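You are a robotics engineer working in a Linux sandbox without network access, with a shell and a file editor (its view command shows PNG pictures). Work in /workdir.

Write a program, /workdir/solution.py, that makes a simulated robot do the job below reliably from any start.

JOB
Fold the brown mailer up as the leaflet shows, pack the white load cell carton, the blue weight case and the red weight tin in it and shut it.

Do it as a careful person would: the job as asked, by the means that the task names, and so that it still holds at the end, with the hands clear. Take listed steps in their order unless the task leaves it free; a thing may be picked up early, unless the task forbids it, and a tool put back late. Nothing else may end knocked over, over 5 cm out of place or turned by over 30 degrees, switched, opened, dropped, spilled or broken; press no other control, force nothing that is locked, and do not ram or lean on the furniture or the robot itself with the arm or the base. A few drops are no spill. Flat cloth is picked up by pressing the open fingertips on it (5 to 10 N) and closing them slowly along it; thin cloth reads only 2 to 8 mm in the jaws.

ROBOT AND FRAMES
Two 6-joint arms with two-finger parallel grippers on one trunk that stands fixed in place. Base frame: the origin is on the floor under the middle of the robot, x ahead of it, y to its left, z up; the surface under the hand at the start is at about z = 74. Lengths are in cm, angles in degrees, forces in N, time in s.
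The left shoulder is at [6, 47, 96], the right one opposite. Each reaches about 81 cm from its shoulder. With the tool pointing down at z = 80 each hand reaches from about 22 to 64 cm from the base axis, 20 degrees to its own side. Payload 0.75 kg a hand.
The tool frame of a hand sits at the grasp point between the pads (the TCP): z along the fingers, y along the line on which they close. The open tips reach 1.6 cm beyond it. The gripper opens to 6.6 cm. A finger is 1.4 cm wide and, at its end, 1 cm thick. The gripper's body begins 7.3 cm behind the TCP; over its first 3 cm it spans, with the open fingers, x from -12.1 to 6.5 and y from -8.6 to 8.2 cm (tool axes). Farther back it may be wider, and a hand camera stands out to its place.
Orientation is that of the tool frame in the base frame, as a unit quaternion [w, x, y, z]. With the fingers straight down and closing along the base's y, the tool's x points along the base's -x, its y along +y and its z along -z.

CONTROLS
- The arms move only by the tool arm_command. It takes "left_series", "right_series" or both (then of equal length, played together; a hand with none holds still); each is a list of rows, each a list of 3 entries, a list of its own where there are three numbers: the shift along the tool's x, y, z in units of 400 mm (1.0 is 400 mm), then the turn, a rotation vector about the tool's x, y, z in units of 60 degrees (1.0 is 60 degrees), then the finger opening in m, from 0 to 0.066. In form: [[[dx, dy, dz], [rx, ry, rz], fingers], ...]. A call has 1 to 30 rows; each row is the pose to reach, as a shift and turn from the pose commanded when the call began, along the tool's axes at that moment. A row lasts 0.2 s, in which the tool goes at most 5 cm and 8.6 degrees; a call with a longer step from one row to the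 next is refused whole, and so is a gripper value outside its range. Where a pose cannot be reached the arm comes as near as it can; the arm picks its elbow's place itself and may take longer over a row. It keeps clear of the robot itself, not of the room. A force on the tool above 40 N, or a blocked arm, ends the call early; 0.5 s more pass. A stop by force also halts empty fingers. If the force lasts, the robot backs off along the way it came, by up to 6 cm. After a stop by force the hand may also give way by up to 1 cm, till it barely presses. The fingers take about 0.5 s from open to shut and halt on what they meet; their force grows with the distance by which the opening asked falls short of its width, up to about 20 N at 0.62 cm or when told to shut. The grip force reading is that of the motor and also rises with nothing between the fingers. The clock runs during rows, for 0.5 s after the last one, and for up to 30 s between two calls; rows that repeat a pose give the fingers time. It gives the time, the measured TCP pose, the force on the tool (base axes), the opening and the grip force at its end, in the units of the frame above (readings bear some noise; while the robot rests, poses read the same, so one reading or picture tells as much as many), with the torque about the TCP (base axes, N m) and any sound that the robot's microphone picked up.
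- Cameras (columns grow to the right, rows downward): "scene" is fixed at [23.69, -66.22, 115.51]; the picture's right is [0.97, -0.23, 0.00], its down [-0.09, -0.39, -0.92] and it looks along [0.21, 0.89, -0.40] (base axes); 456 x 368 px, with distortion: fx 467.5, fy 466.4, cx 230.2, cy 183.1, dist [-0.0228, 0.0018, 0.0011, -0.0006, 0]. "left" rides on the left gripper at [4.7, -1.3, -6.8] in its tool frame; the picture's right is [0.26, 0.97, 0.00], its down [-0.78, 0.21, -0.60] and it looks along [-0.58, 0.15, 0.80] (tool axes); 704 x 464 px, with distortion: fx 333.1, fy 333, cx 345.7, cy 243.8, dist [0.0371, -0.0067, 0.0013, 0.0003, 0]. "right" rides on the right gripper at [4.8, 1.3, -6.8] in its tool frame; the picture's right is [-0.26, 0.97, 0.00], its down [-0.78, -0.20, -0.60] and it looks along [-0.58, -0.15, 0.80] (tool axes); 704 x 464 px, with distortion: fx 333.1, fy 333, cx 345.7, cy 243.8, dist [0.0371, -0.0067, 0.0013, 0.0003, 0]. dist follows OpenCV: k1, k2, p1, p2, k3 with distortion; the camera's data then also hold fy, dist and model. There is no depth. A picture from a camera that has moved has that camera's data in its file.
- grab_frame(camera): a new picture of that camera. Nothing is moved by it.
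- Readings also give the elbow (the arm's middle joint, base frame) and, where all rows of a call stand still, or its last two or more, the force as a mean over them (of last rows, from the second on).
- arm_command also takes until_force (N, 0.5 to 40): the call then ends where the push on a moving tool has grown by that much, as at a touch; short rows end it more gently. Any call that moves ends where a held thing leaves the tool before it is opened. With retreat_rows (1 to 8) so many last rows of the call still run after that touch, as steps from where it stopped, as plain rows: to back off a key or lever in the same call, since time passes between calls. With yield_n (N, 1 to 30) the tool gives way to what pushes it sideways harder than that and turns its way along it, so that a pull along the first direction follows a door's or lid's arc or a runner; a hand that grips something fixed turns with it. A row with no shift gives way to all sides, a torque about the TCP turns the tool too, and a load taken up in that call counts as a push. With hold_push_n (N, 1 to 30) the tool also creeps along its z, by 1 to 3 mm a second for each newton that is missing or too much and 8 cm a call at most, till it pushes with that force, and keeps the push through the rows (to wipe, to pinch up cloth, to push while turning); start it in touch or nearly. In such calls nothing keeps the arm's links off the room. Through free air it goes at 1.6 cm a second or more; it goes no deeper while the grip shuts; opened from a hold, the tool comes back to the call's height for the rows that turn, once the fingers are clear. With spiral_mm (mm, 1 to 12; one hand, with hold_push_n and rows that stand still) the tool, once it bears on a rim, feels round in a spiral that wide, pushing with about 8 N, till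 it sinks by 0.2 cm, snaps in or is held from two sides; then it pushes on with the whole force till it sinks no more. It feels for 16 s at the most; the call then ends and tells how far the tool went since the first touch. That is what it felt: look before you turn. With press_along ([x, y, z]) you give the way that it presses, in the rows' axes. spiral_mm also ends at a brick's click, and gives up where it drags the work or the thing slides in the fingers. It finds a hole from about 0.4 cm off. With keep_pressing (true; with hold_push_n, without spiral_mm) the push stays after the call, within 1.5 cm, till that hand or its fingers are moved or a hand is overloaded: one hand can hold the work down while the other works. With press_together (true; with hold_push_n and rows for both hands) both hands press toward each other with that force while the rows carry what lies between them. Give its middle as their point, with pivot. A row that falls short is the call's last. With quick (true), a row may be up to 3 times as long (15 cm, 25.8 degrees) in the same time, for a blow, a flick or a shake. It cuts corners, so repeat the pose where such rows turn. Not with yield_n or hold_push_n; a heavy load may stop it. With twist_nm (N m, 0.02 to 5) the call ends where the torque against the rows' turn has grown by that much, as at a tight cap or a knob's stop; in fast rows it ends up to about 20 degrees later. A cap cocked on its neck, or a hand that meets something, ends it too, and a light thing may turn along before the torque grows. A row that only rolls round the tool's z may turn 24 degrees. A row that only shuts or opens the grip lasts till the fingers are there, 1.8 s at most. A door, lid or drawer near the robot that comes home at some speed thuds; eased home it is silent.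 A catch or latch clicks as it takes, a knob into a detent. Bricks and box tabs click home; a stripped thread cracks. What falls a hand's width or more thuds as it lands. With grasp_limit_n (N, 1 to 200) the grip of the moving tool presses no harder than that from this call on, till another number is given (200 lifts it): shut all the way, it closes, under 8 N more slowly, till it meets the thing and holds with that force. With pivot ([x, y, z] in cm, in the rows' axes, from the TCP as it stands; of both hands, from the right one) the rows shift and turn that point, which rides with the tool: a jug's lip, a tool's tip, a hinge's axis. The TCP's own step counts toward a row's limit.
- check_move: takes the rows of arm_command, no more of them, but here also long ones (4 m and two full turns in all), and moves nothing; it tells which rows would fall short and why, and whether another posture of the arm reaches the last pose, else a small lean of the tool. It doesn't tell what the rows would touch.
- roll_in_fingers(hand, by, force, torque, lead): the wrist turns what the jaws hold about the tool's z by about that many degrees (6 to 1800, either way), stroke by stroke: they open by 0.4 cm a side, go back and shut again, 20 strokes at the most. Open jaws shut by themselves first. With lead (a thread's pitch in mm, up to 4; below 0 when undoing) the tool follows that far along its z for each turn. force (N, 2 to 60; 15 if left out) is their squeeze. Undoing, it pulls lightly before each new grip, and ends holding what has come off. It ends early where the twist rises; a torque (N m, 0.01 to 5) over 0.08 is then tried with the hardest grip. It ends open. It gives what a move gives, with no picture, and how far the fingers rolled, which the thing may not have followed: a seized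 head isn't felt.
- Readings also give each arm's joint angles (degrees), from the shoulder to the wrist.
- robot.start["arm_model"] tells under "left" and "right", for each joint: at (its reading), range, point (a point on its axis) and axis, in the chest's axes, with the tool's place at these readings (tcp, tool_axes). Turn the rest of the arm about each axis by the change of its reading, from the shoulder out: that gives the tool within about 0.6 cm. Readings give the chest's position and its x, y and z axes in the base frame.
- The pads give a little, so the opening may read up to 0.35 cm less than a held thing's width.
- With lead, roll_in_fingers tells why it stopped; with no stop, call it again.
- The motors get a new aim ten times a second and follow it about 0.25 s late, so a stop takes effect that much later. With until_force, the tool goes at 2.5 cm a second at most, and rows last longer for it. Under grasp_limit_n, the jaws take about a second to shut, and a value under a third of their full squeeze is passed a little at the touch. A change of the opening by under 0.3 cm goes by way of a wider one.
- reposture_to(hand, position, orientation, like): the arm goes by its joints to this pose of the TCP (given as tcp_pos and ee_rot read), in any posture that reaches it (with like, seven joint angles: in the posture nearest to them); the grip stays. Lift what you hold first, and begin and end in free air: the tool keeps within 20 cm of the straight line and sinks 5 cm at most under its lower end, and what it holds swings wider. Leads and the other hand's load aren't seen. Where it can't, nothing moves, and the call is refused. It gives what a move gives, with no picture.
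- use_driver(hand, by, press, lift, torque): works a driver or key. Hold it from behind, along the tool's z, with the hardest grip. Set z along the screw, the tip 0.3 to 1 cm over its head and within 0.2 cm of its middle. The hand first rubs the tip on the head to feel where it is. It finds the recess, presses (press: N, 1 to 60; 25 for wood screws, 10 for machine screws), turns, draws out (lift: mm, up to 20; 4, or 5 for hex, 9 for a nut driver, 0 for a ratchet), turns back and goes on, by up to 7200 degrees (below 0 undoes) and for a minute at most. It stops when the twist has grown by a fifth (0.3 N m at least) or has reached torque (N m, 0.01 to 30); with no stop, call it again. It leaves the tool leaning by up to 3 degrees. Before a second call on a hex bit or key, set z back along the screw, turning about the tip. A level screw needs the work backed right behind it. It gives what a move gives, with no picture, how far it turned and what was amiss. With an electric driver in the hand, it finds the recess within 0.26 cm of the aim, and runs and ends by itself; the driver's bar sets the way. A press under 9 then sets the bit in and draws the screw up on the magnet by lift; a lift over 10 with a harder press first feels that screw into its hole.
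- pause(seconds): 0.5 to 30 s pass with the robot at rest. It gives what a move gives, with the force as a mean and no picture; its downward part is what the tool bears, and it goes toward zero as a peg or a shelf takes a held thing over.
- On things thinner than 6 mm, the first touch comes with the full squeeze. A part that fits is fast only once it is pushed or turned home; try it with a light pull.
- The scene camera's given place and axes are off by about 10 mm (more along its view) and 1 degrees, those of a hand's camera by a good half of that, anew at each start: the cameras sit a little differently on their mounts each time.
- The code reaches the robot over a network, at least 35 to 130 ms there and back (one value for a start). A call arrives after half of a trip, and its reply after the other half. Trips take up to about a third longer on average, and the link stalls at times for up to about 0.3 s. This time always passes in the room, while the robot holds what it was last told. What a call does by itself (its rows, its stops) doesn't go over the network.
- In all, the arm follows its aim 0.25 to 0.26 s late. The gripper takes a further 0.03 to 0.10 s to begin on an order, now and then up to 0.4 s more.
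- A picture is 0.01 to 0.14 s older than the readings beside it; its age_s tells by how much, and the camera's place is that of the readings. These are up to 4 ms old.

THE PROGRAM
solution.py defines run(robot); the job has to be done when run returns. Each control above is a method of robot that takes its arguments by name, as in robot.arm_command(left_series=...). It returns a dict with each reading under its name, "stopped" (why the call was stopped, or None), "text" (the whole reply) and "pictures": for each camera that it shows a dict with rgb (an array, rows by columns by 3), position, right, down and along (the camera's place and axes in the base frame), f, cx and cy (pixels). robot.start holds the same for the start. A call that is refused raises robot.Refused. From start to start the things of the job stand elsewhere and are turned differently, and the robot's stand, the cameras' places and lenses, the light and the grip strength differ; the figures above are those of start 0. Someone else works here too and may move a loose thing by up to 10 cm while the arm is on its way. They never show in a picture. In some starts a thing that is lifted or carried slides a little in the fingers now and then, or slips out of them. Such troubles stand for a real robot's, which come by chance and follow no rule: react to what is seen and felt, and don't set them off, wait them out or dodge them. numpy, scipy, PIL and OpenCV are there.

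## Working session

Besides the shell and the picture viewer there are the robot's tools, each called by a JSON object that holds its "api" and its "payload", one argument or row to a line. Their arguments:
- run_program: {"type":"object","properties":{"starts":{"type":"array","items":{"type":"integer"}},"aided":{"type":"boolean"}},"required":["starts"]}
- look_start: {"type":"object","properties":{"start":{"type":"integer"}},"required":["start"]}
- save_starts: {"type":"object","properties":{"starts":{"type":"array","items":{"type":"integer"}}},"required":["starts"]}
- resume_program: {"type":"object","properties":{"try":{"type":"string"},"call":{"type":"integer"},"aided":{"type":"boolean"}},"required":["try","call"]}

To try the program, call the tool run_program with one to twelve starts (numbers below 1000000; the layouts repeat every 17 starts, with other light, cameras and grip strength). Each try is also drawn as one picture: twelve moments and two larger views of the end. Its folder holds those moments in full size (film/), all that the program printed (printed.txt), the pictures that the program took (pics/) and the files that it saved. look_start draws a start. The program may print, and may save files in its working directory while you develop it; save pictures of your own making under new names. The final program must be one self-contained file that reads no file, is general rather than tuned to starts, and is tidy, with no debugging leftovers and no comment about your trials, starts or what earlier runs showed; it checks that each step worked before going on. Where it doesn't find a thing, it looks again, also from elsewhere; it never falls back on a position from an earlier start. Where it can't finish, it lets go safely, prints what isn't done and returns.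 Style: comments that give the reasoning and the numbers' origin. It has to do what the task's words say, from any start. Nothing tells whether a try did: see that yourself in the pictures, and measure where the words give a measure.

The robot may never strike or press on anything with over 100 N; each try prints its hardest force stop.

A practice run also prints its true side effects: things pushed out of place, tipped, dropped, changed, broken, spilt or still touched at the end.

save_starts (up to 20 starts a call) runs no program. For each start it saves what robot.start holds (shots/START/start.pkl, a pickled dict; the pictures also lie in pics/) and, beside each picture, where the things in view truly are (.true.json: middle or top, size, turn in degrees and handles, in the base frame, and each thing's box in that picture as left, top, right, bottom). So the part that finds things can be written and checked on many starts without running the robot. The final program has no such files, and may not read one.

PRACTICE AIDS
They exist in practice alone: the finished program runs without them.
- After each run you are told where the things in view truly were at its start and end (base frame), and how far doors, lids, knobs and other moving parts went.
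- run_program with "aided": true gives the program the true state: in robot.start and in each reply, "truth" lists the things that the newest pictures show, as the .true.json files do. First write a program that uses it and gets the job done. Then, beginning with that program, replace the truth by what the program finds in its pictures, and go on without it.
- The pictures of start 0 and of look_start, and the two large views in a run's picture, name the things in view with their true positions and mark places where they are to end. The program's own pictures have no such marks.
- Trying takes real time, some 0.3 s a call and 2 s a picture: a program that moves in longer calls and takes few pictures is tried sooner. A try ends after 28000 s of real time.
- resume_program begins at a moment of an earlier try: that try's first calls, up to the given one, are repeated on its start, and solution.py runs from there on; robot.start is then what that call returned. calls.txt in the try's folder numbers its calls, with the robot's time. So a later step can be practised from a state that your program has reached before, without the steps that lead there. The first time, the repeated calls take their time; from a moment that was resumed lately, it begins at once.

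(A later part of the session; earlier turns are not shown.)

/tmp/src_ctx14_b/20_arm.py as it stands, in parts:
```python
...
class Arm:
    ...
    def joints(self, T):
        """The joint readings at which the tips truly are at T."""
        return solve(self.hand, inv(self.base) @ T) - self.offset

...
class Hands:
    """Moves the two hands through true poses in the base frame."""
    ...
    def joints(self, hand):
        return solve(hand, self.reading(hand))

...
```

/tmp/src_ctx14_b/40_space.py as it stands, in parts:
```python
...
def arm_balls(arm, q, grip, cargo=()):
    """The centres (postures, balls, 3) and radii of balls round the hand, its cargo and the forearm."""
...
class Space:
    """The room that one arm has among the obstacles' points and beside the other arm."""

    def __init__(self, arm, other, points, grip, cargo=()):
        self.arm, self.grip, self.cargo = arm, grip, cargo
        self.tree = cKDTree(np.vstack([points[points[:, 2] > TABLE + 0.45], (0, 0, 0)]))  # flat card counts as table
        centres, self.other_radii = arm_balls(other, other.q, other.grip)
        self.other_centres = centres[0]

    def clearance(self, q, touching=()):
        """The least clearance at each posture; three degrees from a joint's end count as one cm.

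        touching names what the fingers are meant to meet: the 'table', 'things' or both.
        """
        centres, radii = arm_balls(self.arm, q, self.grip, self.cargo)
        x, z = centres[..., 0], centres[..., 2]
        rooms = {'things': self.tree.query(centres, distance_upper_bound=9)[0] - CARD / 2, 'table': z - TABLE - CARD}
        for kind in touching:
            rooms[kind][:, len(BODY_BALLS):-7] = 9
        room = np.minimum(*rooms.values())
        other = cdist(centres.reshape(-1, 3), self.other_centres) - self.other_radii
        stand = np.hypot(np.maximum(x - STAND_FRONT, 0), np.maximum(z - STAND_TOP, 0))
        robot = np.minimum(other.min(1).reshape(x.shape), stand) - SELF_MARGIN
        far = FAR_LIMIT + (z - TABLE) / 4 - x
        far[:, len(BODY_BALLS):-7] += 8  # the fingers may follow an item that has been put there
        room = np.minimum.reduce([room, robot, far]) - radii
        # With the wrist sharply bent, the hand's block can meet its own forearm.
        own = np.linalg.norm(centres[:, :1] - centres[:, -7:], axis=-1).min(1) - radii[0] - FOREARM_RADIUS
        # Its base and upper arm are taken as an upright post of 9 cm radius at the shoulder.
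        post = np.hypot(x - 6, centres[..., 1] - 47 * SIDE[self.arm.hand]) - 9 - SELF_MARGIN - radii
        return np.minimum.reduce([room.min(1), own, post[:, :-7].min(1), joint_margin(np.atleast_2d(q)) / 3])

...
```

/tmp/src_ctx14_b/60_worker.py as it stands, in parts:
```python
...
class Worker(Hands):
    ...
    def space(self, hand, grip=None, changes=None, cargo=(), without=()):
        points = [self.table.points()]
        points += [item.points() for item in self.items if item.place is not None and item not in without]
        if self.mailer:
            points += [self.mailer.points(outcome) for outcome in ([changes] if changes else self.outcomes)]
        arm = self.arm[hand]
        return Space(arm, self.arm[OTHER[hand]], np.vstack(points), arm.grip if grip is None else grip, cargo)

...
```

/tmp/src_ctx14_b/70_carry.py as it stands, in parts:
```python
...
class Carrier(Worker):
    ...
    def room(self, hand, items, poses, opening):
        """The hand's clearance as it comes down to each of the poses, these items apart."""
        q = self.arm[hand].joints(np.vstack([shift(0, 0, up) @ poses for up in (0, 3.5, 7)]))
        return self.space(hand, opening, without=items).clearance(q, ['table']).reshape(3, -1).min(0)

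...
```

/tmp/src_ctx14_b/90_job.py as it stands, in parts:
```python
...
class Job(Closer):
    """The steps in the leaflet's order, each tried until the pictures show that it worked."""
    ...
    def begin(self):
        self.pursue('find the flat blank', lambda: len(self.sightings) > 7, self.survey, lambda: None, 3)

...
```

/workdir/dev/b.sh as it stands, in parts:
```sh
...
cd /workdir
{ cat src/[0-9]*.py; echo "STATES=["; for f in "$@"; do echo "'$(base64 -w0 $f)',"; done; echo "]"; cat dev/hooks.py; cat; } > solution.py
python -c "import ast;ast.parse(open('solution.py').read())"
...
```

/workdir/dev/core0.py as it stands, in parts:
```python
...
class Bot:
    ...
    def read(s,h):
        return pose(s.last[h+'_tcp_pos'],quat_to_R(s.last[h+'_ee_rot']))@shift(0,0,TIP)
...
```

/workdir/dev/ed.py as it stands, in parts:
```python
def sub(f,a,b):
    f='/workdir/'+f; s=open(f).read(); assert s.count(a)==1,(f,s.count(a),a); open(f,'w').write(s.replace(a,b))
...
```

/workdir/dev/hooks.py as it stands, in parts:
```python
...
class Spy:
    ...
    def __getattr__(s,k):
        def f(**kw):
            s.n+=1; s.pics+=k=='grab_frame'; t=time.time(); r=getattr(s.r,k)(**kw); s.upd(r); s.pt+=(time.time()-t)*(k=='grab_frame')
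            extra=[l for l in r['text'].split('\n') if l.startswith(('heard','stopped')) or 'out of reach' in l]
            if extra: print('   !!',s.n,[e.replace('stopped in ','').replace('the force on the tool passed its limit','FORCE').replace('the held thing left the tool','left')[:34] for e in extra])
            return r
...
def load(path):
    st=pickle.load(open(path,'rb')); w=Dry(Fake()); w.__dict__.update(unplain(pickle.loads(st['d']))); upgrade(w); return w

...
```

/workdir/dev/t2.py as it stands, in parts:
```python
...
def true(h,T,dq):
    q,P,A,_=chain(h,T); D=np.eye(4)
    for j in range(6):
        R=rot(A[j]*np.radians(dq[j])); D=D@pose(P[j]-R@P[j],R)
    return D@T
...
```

```bash
cd /workdir; ls runs/076_start142/pics runs/076_start142/film; cat dev/m.py; python - <<'E'
import cv2,glob,numpy as np
fs=sorted(glob.glob('runs/076_start142/pics/*.png'))[-3:]+['runs/076_start142/film/'+sorted(__import__('os').listdir('runs/076_start142/film'))[-1]]
ims=[cv2.resize(cv2.imread(f),(704,500)) for f in fs]
cv2.imwrite('/tmp/a.png',np.vstack([np.hstack(ims[:2]),np.hstack(ims[2:])]));print(fs)
E
```

```text
runs/076_start142/film:
00_0s.png
01_6s.png
02_6s.png
03_12s.png
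04_19s.png
05_26s.png
06_26s.png
07_37s.png
08_43s.png
09_43s.png
10_43s.png
11_43s.png

runs/076_start142/pics:
033_scene.json
033_scene.png
034_right.json
034_right.png
035_left.json
035_left.png
import sys,cv2,numpy as np
ims=[cv2.resize(cv2.imread(f),None,fx=.6,fy=.6,interpolation=cv2.INTER_AREA) for f in sys.argv[2:]]
while len(ims)%3: ims.append(ims[0]*0)
cv2.imwrite(sys.argv[1],np.vstack([np.hstack(ims[i:i+3]) for i in range(0,len(ims),3)]))
['runs/076_start142/pics/033_scene.png', 'runs/076_start142/pics/034_right.png', 'runs/076_start142/pics/035_left.png', 'runs/076_start142/film/11_43s.png']
```

View /tmp/a.png

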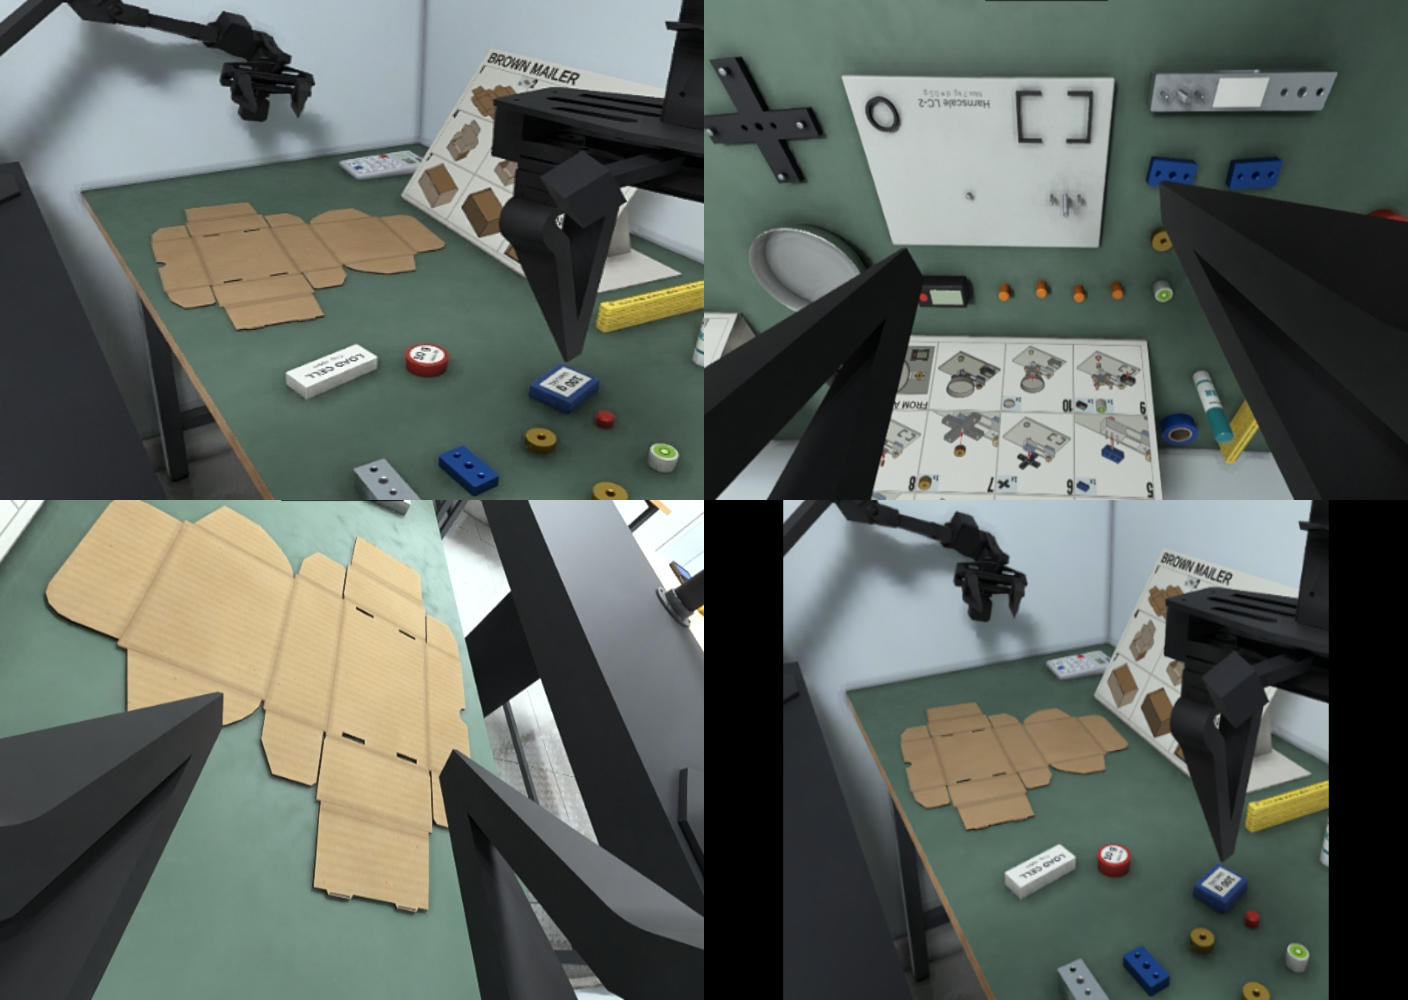

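```bash
cd /workdir; ls shots | tr '\n' ' '; python - <<'E'
import cv2,glob,numpy as np
ds=sorted(glob.glob('runs/07[014]_start*'))[::2][:16]
ims=[]
for d in ds:
    im=cv2.imread(d+'/pics/000_scene.png'); im=cv2.resize(im,(342,276)); cv2.putText(im,d[-3:],(5,20),0,.6,(0,0,255),2); ims.append(im)
while len(ims)%4: ims.append(ims[0]*0)
cv2.imwrite('/tmp/a.png',np.vstack([np.hstack(ims[i:i+4]) for i in range(0,len(ims),4)]))
E
```

```text
(no output)
```

View /tmp/a.png

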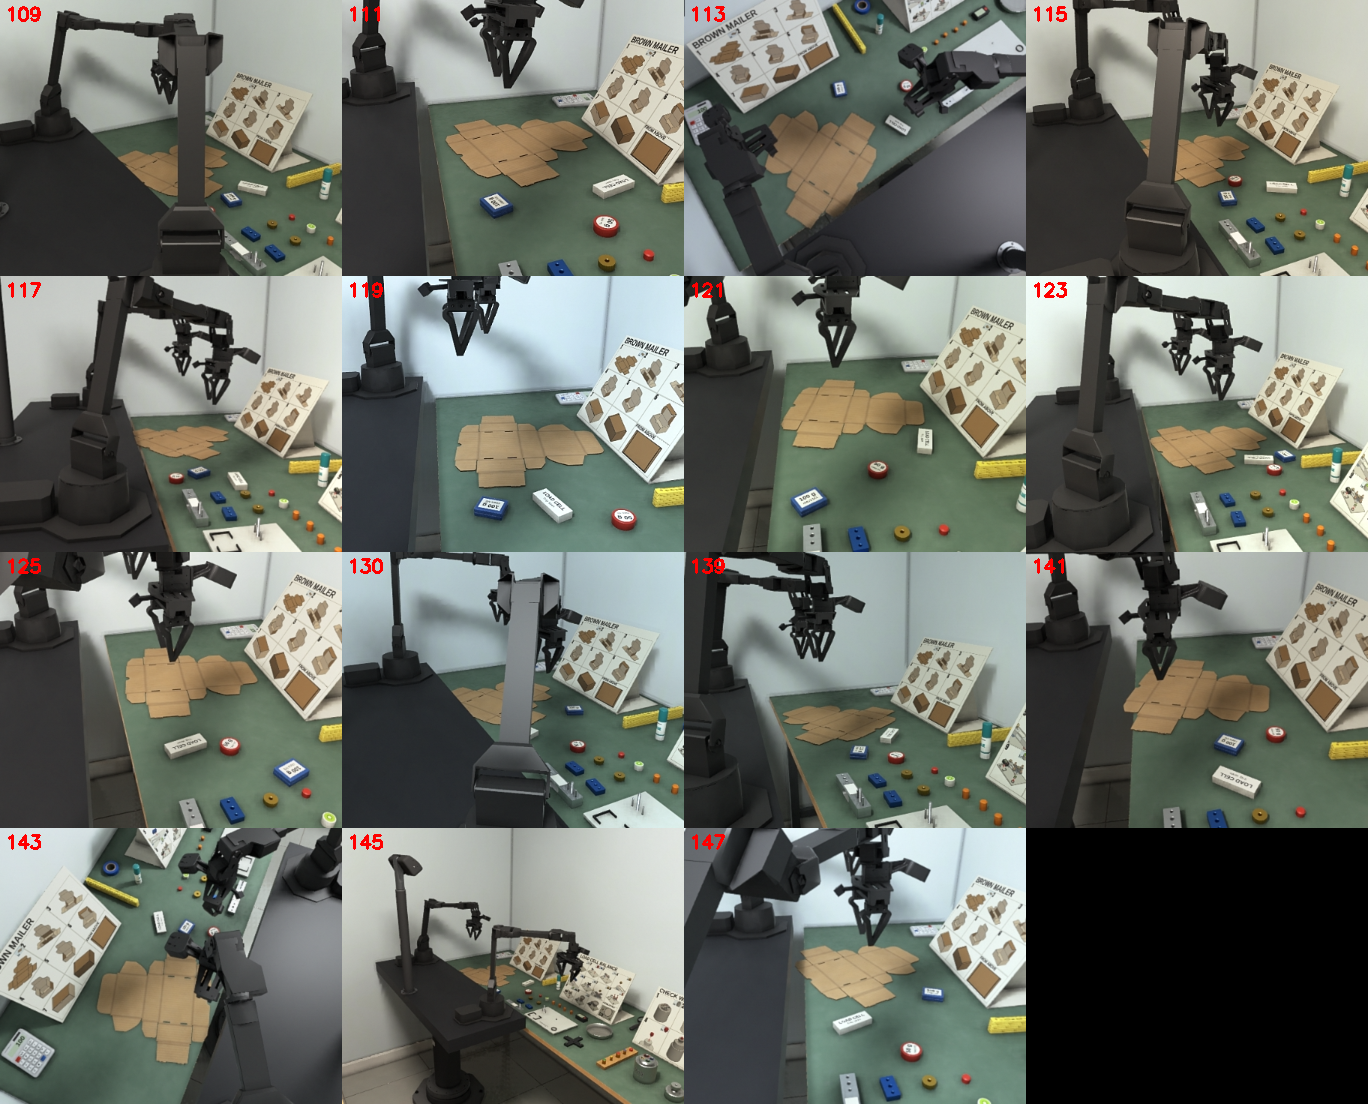

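```bash
cd /workdir; python - <<'E'
import json,glob
for s in range(17):
    out={}
    for f in glob.glob(f'shots/{s}/pics/*.true.json')+glob.glob(f'shots/{s+17}/pics/*.true.json'):
        d=json.load(open(f)); d=d if isinstance(d,list) else d.get('things') or list(d.values())[0]
        for t in d:
            if t['name'] in('calculator','balance base','brown mailer') or 'leaflet' in t['name']: out[t['name']]=(t.get('centre') or t.get('middle'),t.get('yaw'))
    print(s,out)
E
cat src/55_table.py | sed -n 1,75p
```

```text
0 {'brown mailer': ([38.3, 18.0, 74.1], -99.0)}
1 {'brown mailer': ([32.2, 25.6, 74.1], -75.0)}
2 {'brown mailer': ([35.5, 30.7, 74.1], -105.0)}
3 {'brown mailer': ([48.9, 13.7, 74.1], 34.0)}
4 {'brown mailer': ([34.8, 8.3, 74.1], -77.0)}
5 {'brown mailer': ([38.0, 24.2, 74.1], -110.0), 'balance base': ([41.5, -52.0, 76.8], -90.0)}
6 {'brown mailer': ([41.3, 27.8, 74.1], -99.0)}
7 {'brown mailer': ([35.1, 13.4, 74.1], -73.0)}
8 {'brown mailer': ([36.3, 14.8, 74.1], -90.0)}
9 {'brown mailer': ([38.0, 18.9, 74.1], -76.0)}
10 {'brown mailer': ([39.3, 18.3, 74.1], -147.0)}
11 {'brown mailer': ([33.1, 29.1, 74.1], -66.0)}
12 {'brown mailer': ([35.0, 32.6, 74.1], -122.0)}
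13 {'brown mailer': ([32.3, 15.8, 74.1], -80.0)}
14 {'brown mailer': ([30.6, 17.7, 74.1], -86.0)}
15 {'brown mailer': ([33.2, 19.7, 74.1], -59.0)}
16 {'brown mailer': ([37.3, 21.1, 74.1], -69.0)}


# ---------------------------------------------------------------------------------------------- the table

ITEM_HEIGHT = 1.7
BEARINGS = np.array([cos_sin(angle) for angle in range(0, 360, 10)])
FINGER_CORNERS = np.array([(x * wide, y * thick, -back) for back, wide, thick in ((0, 0.7, 0.9), (2, 1.3, 1.0))
                           for x in (-1, 1) for y in (-1, 1)])

Grip = namedtuple('Grip', 'pose width lean skew')  # the hand's pose in the item's frame


def support(R, normal):
    """How far from a plane with this normal the tips' frame lies when the shut fingers, turned by R, touch it."""
    return -(FINGER_CORNERS @ R.T @ normal).min()


class Item:
    """One of the things to pack, and where it was last seen: x, y and the heading of its length."""

    def __init__(self, name, colour, length, width, rounding, slot):
        self.name, self.colour, self.length, self.width, self.slot = name, colour, length, width, slot
        self.outline = np.sign(BEARINGS.round(3)) * (vec(length, width) / 2 - rounding) + BEARINGS * rounding
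        self.headings = range(0, 360, 15 if length == width else 180)  # turns that make no difference
        self.packed_by = length if length < 6 else width  # the span that leaves the fingers room in the box
        self.place, self.level = None, 0.0  # level: how far above the table it stands

    @property
    def opening(self):
        """Of the jaws as they come down round it; in the box its neighbours leave little room."""
        return min(6.6, self.packed_by + (1.2 if self.level else 2.8))

    def pose(self):
        return shift(0, 0, self.level) @ flat_pose(*self.place)

    def prism(self, low=0.0, high=ITEM_HEIGHT):
        return np.vstack([np.c_[self.outline, np.full(len(self.outline), z)] for z in (low, high)])

    def points(self):
        return apply(self.pose(), cover(cv2.convexHull(self.outline.astype(np.float32))[:, 0], (0.6, 1.5), 0.7))

    def grips(self, most_lean, skews=(0,)):
        """Ways to hold it through its middle. The hand leans about the closing line, so the pads stay flat.

        A long thing that lies across the line of reach may have to be taken askew.
        """
        spans = [(0, self.width)] + [(90, self.length)] * (self.width < self.length < 6)
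        grips = []
        for (across, width), heading, skew, lean in itertools.product(
                spans, self.headings, skews if self.length > 6 else (0,), range(-most_lean, most_lean + 1, 6)):
            R = turn(EZ * (across + heading + skew)) @ tool(0, lean, 180)
            depth = (ITEM_HEIGHT / 2 - support(R, EZ) - 0.2) / -R[2, 2]  # the tips stay 0.2 above the ground
            grips.append(Grip(pose(EZ * ITEM_HEIGHT / 2 + R[:, 2] * depth, R), width, abs(lean), abs(skew)))
        return grips

    def cargo(self, grip):
        """Balls that cover it, in the frame of the tips that hold it."""
        centres = apply(inv(grip.pose), np.c_[self.outline[::3] * 0.8, np.full(12, ITEM_HEIGHT / 2)])
        return [np.c_[centres, np.full(12, 1.0)]]

    def candidates(self, view):
        """The places of all blobs in the view that have this item's colour and size, each with its misfit."""
        mask = cv2.morphologyEx((getattr(view, self.colour) > 0.5).astype(np.uint8), cv2.MORPH_CLOSE, np.ones((3, 3)))
        prism = self.prism(self.level + 0.1, self.level + ITEM_HEIGHT)
        for contour in cv2.findContours(mask, cv2.RETR_LIST, cv2.CHAIN_APPROX_SIMPLE)[0]:
            hull = cv2.convexHull(contour)
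            footprint = view.ground(hull[:, 0], TABLE + self.level + ITEM_HEIGHT * 0.7)[:, :2].astype(np.float32)
            distance = np.linalg.norm(np.r_[footprint.mean(0), TABLE] - view.camera[:3, 3])
            if distance > 55 or not 0.55 < cv2.contourArea(footprint) / (self.length * self.width) < 2:
                continue
            # All three have a white top or label, which tape rolls and spacers lack.
            inside = cv2.fillConvexPoly(np.zeros_like(mask), hull, 1)
            if view.white[inside > 0].mean() < (0.75 if self.colour == 'white' else 0.12):
                continue
            if self.colour == 'white' and (view.red + view.blue)[cv2.dilate(inside, np.ones((7, 7))) > 0].mean() > 0.08:
```

```bash
cd /workdir; cat > /tmp/wall.py <<'E'
import json,glob,cv2,numpy as np
def ymax(f):
    d=json.load(open(f[:-4]+'.json')); im=cv2.imread(f); hsv=cv2.cvtColor(cv2.GaussianBlur(im,(5,5),0),cv2.COLOR_BGR2HSV)
    m=(hsv[...,0]>38)&(hsv[...,0]<88)&(hsv[...,1]>45)&(hsv[...,2]>40)
    m=cv2.morphologyEx(m.astype(np.uint8),cv2.MORPH_OPEN,np.ones((5,5)))
    uv=np.argwhere(m)[:,::-1].astype(float)
    if len(uv)<100: return None
    r=np.outer((uv[:,0]-d['cx'])/d['f'],d['right'])+np.outer((uv[:,1]-d['cy'])/d['f'],d['down'])+d['along']
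    p=np.array(d['position'])+r*((74-d['position'][2])/r[:,2])[:,None]
    k=(p[:,0]>35)&(p[:,0]<60)&(r[:,2]<0)
    return np.percentile(p[k,1],99.9) if k.sum()>100 else None
for d in sorted(glob.glob('runs/07[014]_start*')):
    fs=sorted(glob.glob(d+'/pics/*_left.png'))[1:12]
    ys=[ymax(f) for f in fs]; s=ymax(d+'/pics/000_scene.png')
    print(d[-3:],int(d[-3:])%17,s and round(s),sorted([round(y) for y in ys if y and y>55]))
E
python /tmp/wall.py
```

```text
109 7 55 []
110 8 68 [58, 67, 68, 68]
111 9 -27 [64, 66, 67]
112 10 57 [58, 60, 60]
113 11 69 [55, 56, 56, 56, 62]
114 12 53 [58, 59, 65, 66, 69, 71, 72, 74]
115 13 57 [63, 64, 65, 65, 66, 69]
116 14 56 [61, 61, 65, 66, 67, 69]
117 15 -7 []
118 16 56 [55, 56, 57, 58, 58, 58, 59, 62]
119 0 56 [63, 64, 67]
120 1 71 [62, 67, 67, 77, 77, 80]
121 2 75 [56, 59, 68, 71, 73, 73, 73, 73, 74]
122 3 -5 [55, 57, 57, 59, 59]
123 4 64 [60, 61, 61, 62, 62, 64]
124 5 70 [56, 57, 63, 63, 65, 65, 65]
125 6 None [56, 57, 60, 68, 68, 69]
129 10 -1 [57]
130 11 76 [55, 60, 61, 62, 71, 74]
131 12 62 [57, 60, 65, 72, 72, 72, 73]
139 3 60 [56, 59, 60, 60, 61, 61]
140 4 66 [61, 62, 63, 64]
141 5 45 [55, 56, 57, 60, 63, 64]
142 6 68 [57, 59, 61, 64, 68, 70, 70, 70, 70]
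143 7 59 [58, 61, 62]
144 8 63 [69, 70]
145 9 56 [59, 62, 62, 62]
146 10 52 [59, 59]
147 11 69 [60, 60, 65, 68, 72, 74]
148 12 79 [58, 59, 65, 68, 70, 71, 72]
```

```bash
cd /workdir; sed -n 75,140p src/55_table.py; cat src/70_carry.py
```

```text
            if self.colour == 'white' and (view.red + view.blue)[cv2.dilate(inside, np.ones((7, 7))) > 0].mean() > 0.08:
                continue
            centre, sides, angle = cv2.minAreaRect(footprint)
            extents = (hull[:, 0] @ BEARINGS.T).max(0) + 0.5

            def misfits(place):
                reach = (view.project(apply(flat_pose(*place), prism)) @ BEARINGS.T).max(0)
                return (reach - extents) * distance / view.lens[0, 0]

            fit = least_squares(misfits, (*centre, angle + 90 * (sides[0] < sides[1])), loss='soft_l1', f_scale=0.2,
                                x_scale=(1, 1, 15))
            yield math.sqrt((fit.fun ** 2).mean()), fit.x

    def locate(self, views):
        """Take the place that fits best; a true sighting fits to 0.3 cm. Returns whether there was one."""
        found = [pair for view in views for pair in self.candidates(view) if pair[0] < 0.3]
        if found:
            self.place = min(found, key=lambda pair: pair[0])[1]
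        return bool(found)

    def covers_mat(self, view):
        """Whether it is still in its place, judged from so close that the fingers may hide its outline.

        Two views disagree by up to 0.3 cm, so only what lies 0.7 cm inside the outline counts.
        """
        core = self.prism(ITEM_HEIGHT) * (1 - 1.4 / self.length, 1 - 1.4 / self.width, 1)
        return sample(view.mat, view.project(apply(self.pose(), core))).mean() < 0.35


class Table:
    """Whatever else stands on the table: a block of cells that count as solid until a camera sees through them."""

    LOW, HIGH, LEVELS = (20, -62), (66, 62), (0.5, 2.0, 3.5, 5.0, 6.5)

    def __init__(self):
        self.cells = np.stack(np.meshgrid(*map(np.arange, self.LOW, self.HIGH), indexing='ij'), -1)
        self.mat = np.zeros(self.cells.shape[:2], bool)
        self.solid = np.ones((len(self.LEVELS), *self.mat.shape), bool)

    def carve(self, view):
        """Free the cells through which the view shows the mat, as far as it is sharp enough for small parts."""
        clear = cv2.erode(cv2.dilate(view.mat, np.ones((3, 3))), np.ones((9, 9)))  # grain goes, small parts grow
        near = np.linalg.norm(self.cells - view.camera[:2, 3], axis=-1) < 42
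        self.mat |= view.level(view.mat, self.LOW, self.HIGH, 1) > 0.9
        for solid, z in zip(self.solid, self.LEVELS):
            solid &= ~near | (view.level(clear, self.LOW, self.HIGH, 1, TABLE + z) < 0.9)

    def vacate(self, points):
        """Free the cells under a thing that is kept track of by itself."""
        self.solid[:, cKDTree(points[:, :2]).query(self.cells)[0] < 2.5] = False

    @property
    def edge(self):
        """The x of the mat's near edge."""
        return self.LOW[0] + np.argmax(self.mat.sum(1) > 25)

    def points(self):
        standing = np.logical_and.accumulate(self.solid) & (self.cells[..., 0] > self.edge + 1)
        return np.vstack([np.c_[self.cells[solid], np.full(solid.sum(), TABLE + z)]
                          for solid, z in zip(standing, self.LEVELS)])


# ---------------------------------------------------------------------------------------------- carrying

# Where the mailer is worked on: short of the table's far side while it is flat, then clear of the near edge,
# then where both hands reach into it and round its lid, and last where the left hand reaches behind it.
WORK, FOLD, PACK, SHUT = vec(35.8, 7, 0), vec(41.5, 6.5, 0), vec(33.7, -0.5, 0), vec(35.8, 3, 5)
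TURNING_ROOM = vec(0, 3, 0)  # the blank's corners swing 2.5 beyond its sides, so it is turned away from the loose parts
MIDDLE = vec(36, -3)  # both hands reach this spot with ease
LOCKED_WALL = {hand: {f'{hand} {part}': angle for part, angle in (
    ('outer', 90), ('top', 82), ('inner', 97), ('front ear', 90), ('back ear', 90))} for hand in HANDS}
OPEN_BOX = {'front': 85, 'back': 85, 'lid': -48, **LOCKED_WALL['left'], **LOCKED_WALL['right']}


class Carrier(Worker):
    """Picks the items up and puts them down."""

    def find(self, item):
        """Look where it was last seen, then round about (it may have been moved 10 cm), then all over the table.

        The box's walls hide what lies in it from any camera that is not straight above it.
        """
        def glances():
            box = [(self.mailer.place, 4)] * 2 * int(self.mailer.angles['front'] > 45)
            if item.place is not None:
                yield from box * int(np.linalg.norm(item.place[:2] - self.mailer.place[:2]) < 8)
                yield from [(item.place[:2] + step, 25) for step in ((0, 0), (-6, -9), (6, 9))]
            yield from box + [((x, y), 25) for y in (-12, 12, -34, 36) for x in (38, 52)]

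        for spot, tilt in glances():
            if self.spot(item, self.glance(spot, distances=(26, 38), tilt=tilt)):
                return
        item.place = None
        raise Snag(f'the {item.name} is nowhere to be seen')

    def spot(self, item, view):
        """Locate the item in one view, on the table or on the floor of the box."""
        self.table.carve(view)
        item.level = 0.0
        if not item.locate([view]):
            return False
        if (abs(apply(inv(self.mailer.pose), np.r_[item.place[:2], 0])[:2]) < (5.5, 8)).all():
            item.level = CARD
            item.locate([view])
        self.table.vacate(item.points())
        return True

    def packed(self, item, slack):
        """Whether it lies between the walls, at most slack into where the tuck flap and the wings will come down."""
        if item.place is None:
            return False
        return (abs(apply(inv(self.mailer.pose), item.points())[:, :2] - (0.35, 0)) < vec(5.3, 7.5) + slack).all()

    def room(self, hand, items, poses, opening):
        """The hand's clearance as it comes down to each of the poses, these items apart."""
        q = self.arm[hand].joints(np.vstack([shift(0, 0, up) @ poses for up in (0, 3.5, 7)]))
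        return self.space(hand, opening, without=items).clearance(q, ['table']).reshape(3, -1).min(0)

    def plan_carry(self, item, targets, costs, grips, least_room):
        """The hand, grip and target (a pose of the item) that leave most room at least cost, or None."""
        plans = []
        for hand in HANDS:
            at_pick = self.room(hand, [item], item.pose() @ [grip.pose for grip in grips], item.opening)
            merit = np.minimum(at_pick, 1.5) - [grip.lean / 50 + grip.width / 4 + grip.skew / 15 for grip in grips]
            enough = len(plans) + 12
            for k in [k for k in np.argsort(-merit) if at_pick[k] > -0.1][:40]:
                at_put = self.room(hand, [item], targets @ grips[k].pose, grips[k].width + 0.6)
                turning = abs(self.arm[hand].joints(targets @ grips[k].pose)
                              - self.arm[hand].joints(item.pose() @ grips[k].pose))[:, 5]
                total = merit[k] + np.minimum(at_put, 1.5) + np.minimum(at_put, 0) - costs - turning / 400
                total[at_put < least_room] = -np.inf
                if total.max() > -np.inf:
                    plans.append((total.max(), hand, grips[k], targets[total.argmax()]))
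                if len(plans) == enough:
                    break
        return max(plans, key=lambda plan: plan[0])[1:] if plans else None

    def packing_room(self, item, poses):
        """The room that a hand will have to take the item from each of the poses, beside the open box, and pack it."""
        mailer, self.mailer = self.mailer, Mailer(PACK)
        self.mailer.angles.update(OPEN_BOX)
        slot = self.mailer.at((*item.slot[:2], CARD), turn(EZ * item.slot[2]))
        grips = np.array([grip.pose for grip in item.grips(18) if grip.width == item.packed_by])
        rooms = [np.full(len(poses), -9.0)]
        for hand in HANDS:
            at_put = np.max([self.room(hand, self.items, slot @ twist((0, 0, spin, 0, 0, 0)) @ grips,
                                       item.packed_by + 0.6) for spin in (0, 180)], 0)
            usable = grips[at_put > -0.2]
            rooms += [self.room(hand, [item], poses @ grip, item.opening)
                      for grip in usable[::max(1, len(usable) // 9)]]
        self.mailer = mailer
        return np.max(rooms, 0)

    def holds(self, hand, grip):
        slack = 0.4 + grip.skew / 20  # askew, the pads may stay on their edges; they give by up to 0.35
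        return grip.width - 0.7 < self.width(hand) < grip.width + slack

    def hover(self, hand, item, grip):
        """Look closely from above, where the arm's errors are the same as at the grip, and stop just over the item."""
        expected, T = item.pose(), item.pose() @ grip.pose
        perches = [shift(0, 0, up) @ T @ shift(back, 0, 0) for up in (8, 11, 14) for back in (3, 1, 0)]
        room = self.space(hand, 6.6).clearance(self.arm[hand].joints(np.array(perches)))
        self.fly(hand, perches[np.minimum(room, 1.5).argmax()], 6.6)
        if not self.spot(item, self.picture(hand)):
            self.find(item)
        item.place[2] = min((item.place[2] + turn for turn in item.headings) if len(item.headings) == 2 else
                            [heading_of(expected)], key=lambda heading: abs(wrap(heading - heading_of(expected))))
        if gap(expected, item.pose())[0] > 1.2 or gap(expected, item.pose())[1] > 10:
            raise Snag(f'the {item.name} has moved')
        T = item.pose() @ grip.pose
        if gap(self.aim(hand), T)[0] > 16:
            self.fly(hand, shift(0, 0, 8) @ T)
        self.move(hand, shift(0, 0, 7) @ T, shift(0, 0, 2.3) @ T, grip=item.opening, rest=1, free=True)

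    def pick(self, hand, item, grip):
        self.hover(hand, item, grip)
        if not item.covers_mat(self.picture(hand)):  # it may have been moved while the hand came down
            self.rise(hand, 6)
            self.hover(hand, item, grip)
        self.move(hand, item.pose() @ grip.pose, pace=0.8, rest=1)
        self.jaws(hand, 0)
        if not self.holds(hand, grip):
            self.jaws(hand, item.opening)
            raise Snag(f'the fingers missed the {item.name}')

    def carry(self, item, hand, grip, target):
        self.pick(hand, item, grip)
        T, item.place = target @ grip.pose, None
        try:
            kept = (self.rise(hand, 8 if item.level else 3, 1.2) and self.holds(hand, grip)
                    and self.fly(hand, shift(0, 0, 7.5 if target[2, 3] > TABLE else 3) @ T, 0, item.cargo(grip), 2.5)
                    and self.holds(hand, grip) and self.move(hand, shift(0, 0, 0.6) @ T, pace=1.2, rest=1, free=True)
                    and self.move(hand, T, pace=0.3, rest=1))
        finally:
            under = self.tip(hand) @ inv(grip.pose)
            item.place, item.level = vec(*under[:2, 3], heading_of(under)), target[2, 3] - TABLE
        self.jaws(hand, max(grip.width, self.width(hand)) + 0.6)
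        self.rise(hand, 8 if item.level else 5)
        if not kept:
            print(f'The {item.name} slipped out of the fingers; looking for it.')

    def free_places(self, item, reserved, apart):
        """Poses of the item clear of the reserved points and that far from all else, and the room they have to spare."""
        others = [other.points() for other in self.items if other is not item and other.place is not None]
        taken = cKDTree(np.vstack([self.table.points(), *others])[:, :2])
        barred = cKDTree(reserved[:, :2])
        spots = np.array(list(itertools.product(np.arange(self.table.edge + 4, 60, 1.5), np.arange(-44, 57, 1.5))))
        spots = spots[(np.hypot(spots[:, 0] - 6, abs(spots[:, 1]) - 47) < 57) & (taken.query(spots)[0] > item.width / 2)
                      & (barred.query(spots)[0] > item.width / 2)]
        poses = np.array([flat_pose(*spot, heading) for spot in spots for heading in range(0, 360, 30)]).reshape(-1, 4, 4)
        rims = (item.prism()[:36] @ poses[:, :3, :3].transpose(0, 2, 1) + poses[:, None, :3, 3])[..., :2]
        room = np.minimum.reduce([taken.query(rims)[0] - apart, barred.query(rims)[0] - 1.5,
                                  rims[..., 0] - self.table.edge - 1]).min(1)
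        return poses[room > 0], np.minimum(room[room > 0], 2)

    def plan_parking(self, item, reserved, near, weight, apart, least_ease):
        """A carry to a free place; each cm from near costs weight. Ease is the room for packing it from there."""
        targets, room = self.free_places(item, reserved, apart)
        costs = np.linalg.norm(targets[:, :2, 3] - near, axis=1) * weight - room
        order = np.argsort(costs)
        order = np.r_[order[:100], order[100::max(1, len(order) // 200)]]
        if len(order) and least_ease is not None:
            ease = self.packing_room(item, targets[order])
            costs[order] -= 2 * np.clip(ease, -1, 1.2)
            order = order[ease > least_ease]
        return len(order) and self.plan_carry(item, targets[order], costs[order], item.grips(48, (0, 14, -14, 28, -28)),
                                              0.4 * (apart - 0.7))

    def park(self, item, reserved):
        """Put the item down clear of the reserved points, where it will be easy to pick up.

        Where the hand that reaches it reaches no roomy place, it hands the item on by way of the middle, once.
        A tight place, at which a finger might brush a neighbour, is the last resort.
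        """
        self.stand_by(*HANDS)
        plan = self.plan_parking(item, reserved, item.place[:2], 0.04, 2.0, 0.6)
        if not plan and item not in self.relayed and np.linalg.norm(item.place[:2] - MIDDLE) > 8:
            plan = self.plan_parking(item, self.mailer.points(), MIDDLE, 0.25, 1.5, None)
            self.relayed.append(item)
        plan = plan or self.plan_parking(item, reserved, item.place[:2], 0.04, 0.7, -np.inf)
        if not plan:
            raise Snag(f'there is no way to move the {item.name} aside')
        self.carry(item, *plan)

    def pack(self, item):
        """Put it in its slot, or as near to it as the others allow. Far things are first brought nearer."""
        self.stand_by(*HANDS)
        x, y, heading = item.slot
        others = [other.points() for other in self.items if other is not item and self.packed(other, 1)]
        taken = cKDTree(np.vstack([(0, 0, 0), *others])[:, :2])
        targets, costs = [], []
        for dx, dy in itertools.product((0, -0.3, 0.3, -0.7, 0.7), (0, -0.3, 0.3, -0.7, 0.7)):
            T = self.mailer.at((x + dx, y + dy, CARD), turn(EZ * heading))
            rim = apply(T, item.prism())
            extent = abs(apply(inv(self.mailer.pose), rim)[:, :2] - (0.2, 0)).max(0)
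            room = min(taken.query(rim[:, :2])[0].min(), *(vec(5.05, 7.3) - extent))
            if room > 0.1:
                targets += [T @ pose((0, 0, 0), turn(EZ * spin)) for spin in item.headings]
                costs += [2.5 * math.hypot(dx, dy) - 3 * min(room, 0.35)] * len(item.headings)
        if not targets:
            raise Snag(f'there is no room in the box for the {item.name}')
        # A finger may brush a wall: the box is light and gives way.
        plan = self.plan_carry(item, np.array(targets), np.array(costs), item.grips(24), -0.45)
        if plan:
            self.carry(item, *plan)
        else:
            self.park(item, np.vstack([self.mailer.points(), apply(self.mailer.pose, cover(BEARINGS * 14, [0]))]))
```

```bash
cd /workdir; cp -r src /tmp/src_ctx15_a; python - <<'E'
exec(open('dev/ed.py').read())
sub('src/55_table.py',"(20, -62), (66, 62), (0.5","(20, -62), (66, 76), (0.5")
sub('src/55_table.py','''    def points(self):
        standing =''','''    @property
    def end(self):
        """The y of the mat's left end, where a wall stands. Till it is seen, only the left arm's base tells of room."""
        return max(56, self.LOW[1] + np.flatnonzero(self.mat.sum(0) > 12).max(initial=0))

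    def points(self):
        standing =''')
sub('src/40_space.py','''among the obstacles' points and beside the other arm."""

    def __init__(self, arm, other, points, grip, cargo=()):
        self.arm, self.grip, self.cargo = arm, grip, cargo''','''among the obstacles' points, beside the other arm and short of the wall at y = end."""

    def __init__(self, arm, other, points, end, grip, cargo=()):
        self.arm, self.end, self.grip, self.cargo = arm, end, grip, cargo''')
sub('src/40_space.py',"x, z = centres[..., 0], centres[..., 2]","x, y, z = np.moveaxis(centres, -1, 0)")
sub('src/40_space.py',"[room, robot, far]) - radii","[room, robot, far, self.end - y]) - radii")
sub('src/40_space.py',"centres[..., 1] - 47 *","y - 47 *")
sub('src/60_worker.py',"np.vstack(points), arm.grip if","np.vstack(points), self.table.end, arm.grip if")
sub('dev/hooks.py',"if l.startswith(('heard','stopped')) or 'out of reach' in l]","if l.strip() and not l.startswith(('time_s','left_','right_','chest','left joints','right joints','picture'))]")
sub('dev/hooks.py',"'left')[:34]","'left')[:54]")
E
grep -n "Space(" src/*.py dev/*.py; dev/b.sh <<'E'
def run(robot):
    w=Job(Spy(robot)); top=[]
    def play(series,free=False):
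        for h in series:
            if h=='left': c,r=arm_balls(w.arm[h],w.arm[h].joints(np.array([r.pose for r in series[h]])),6.6); top.append((c[...,1]+r).max())
        return Hands.play(w,series,free)
    w.play=play
    w.begin(); t=w.robot.things
    print('end',w.table.end,'edge',w.table.edge,'top',round(max(top),1),'cols',w.table.mat.sum(0)[114:],[(k,t[k]['centre']) for k in ('calculator','balance base') if k in t],len(w.sightings),(w.mailer.place-w.robot.place).round(1))
E
```

```text
src/60_worker.py:32:        return Space(arm, self.arm[OTHER[hand]], np.vstack(points), self.table.end, arm.grip if grip is None else grip, cargo)
dev/old_60_job.py:17:        return Space(arm, self.arm[OTHER[hand]], np.vstack(points), arm.grip if grip is None else grip, cargo)
```

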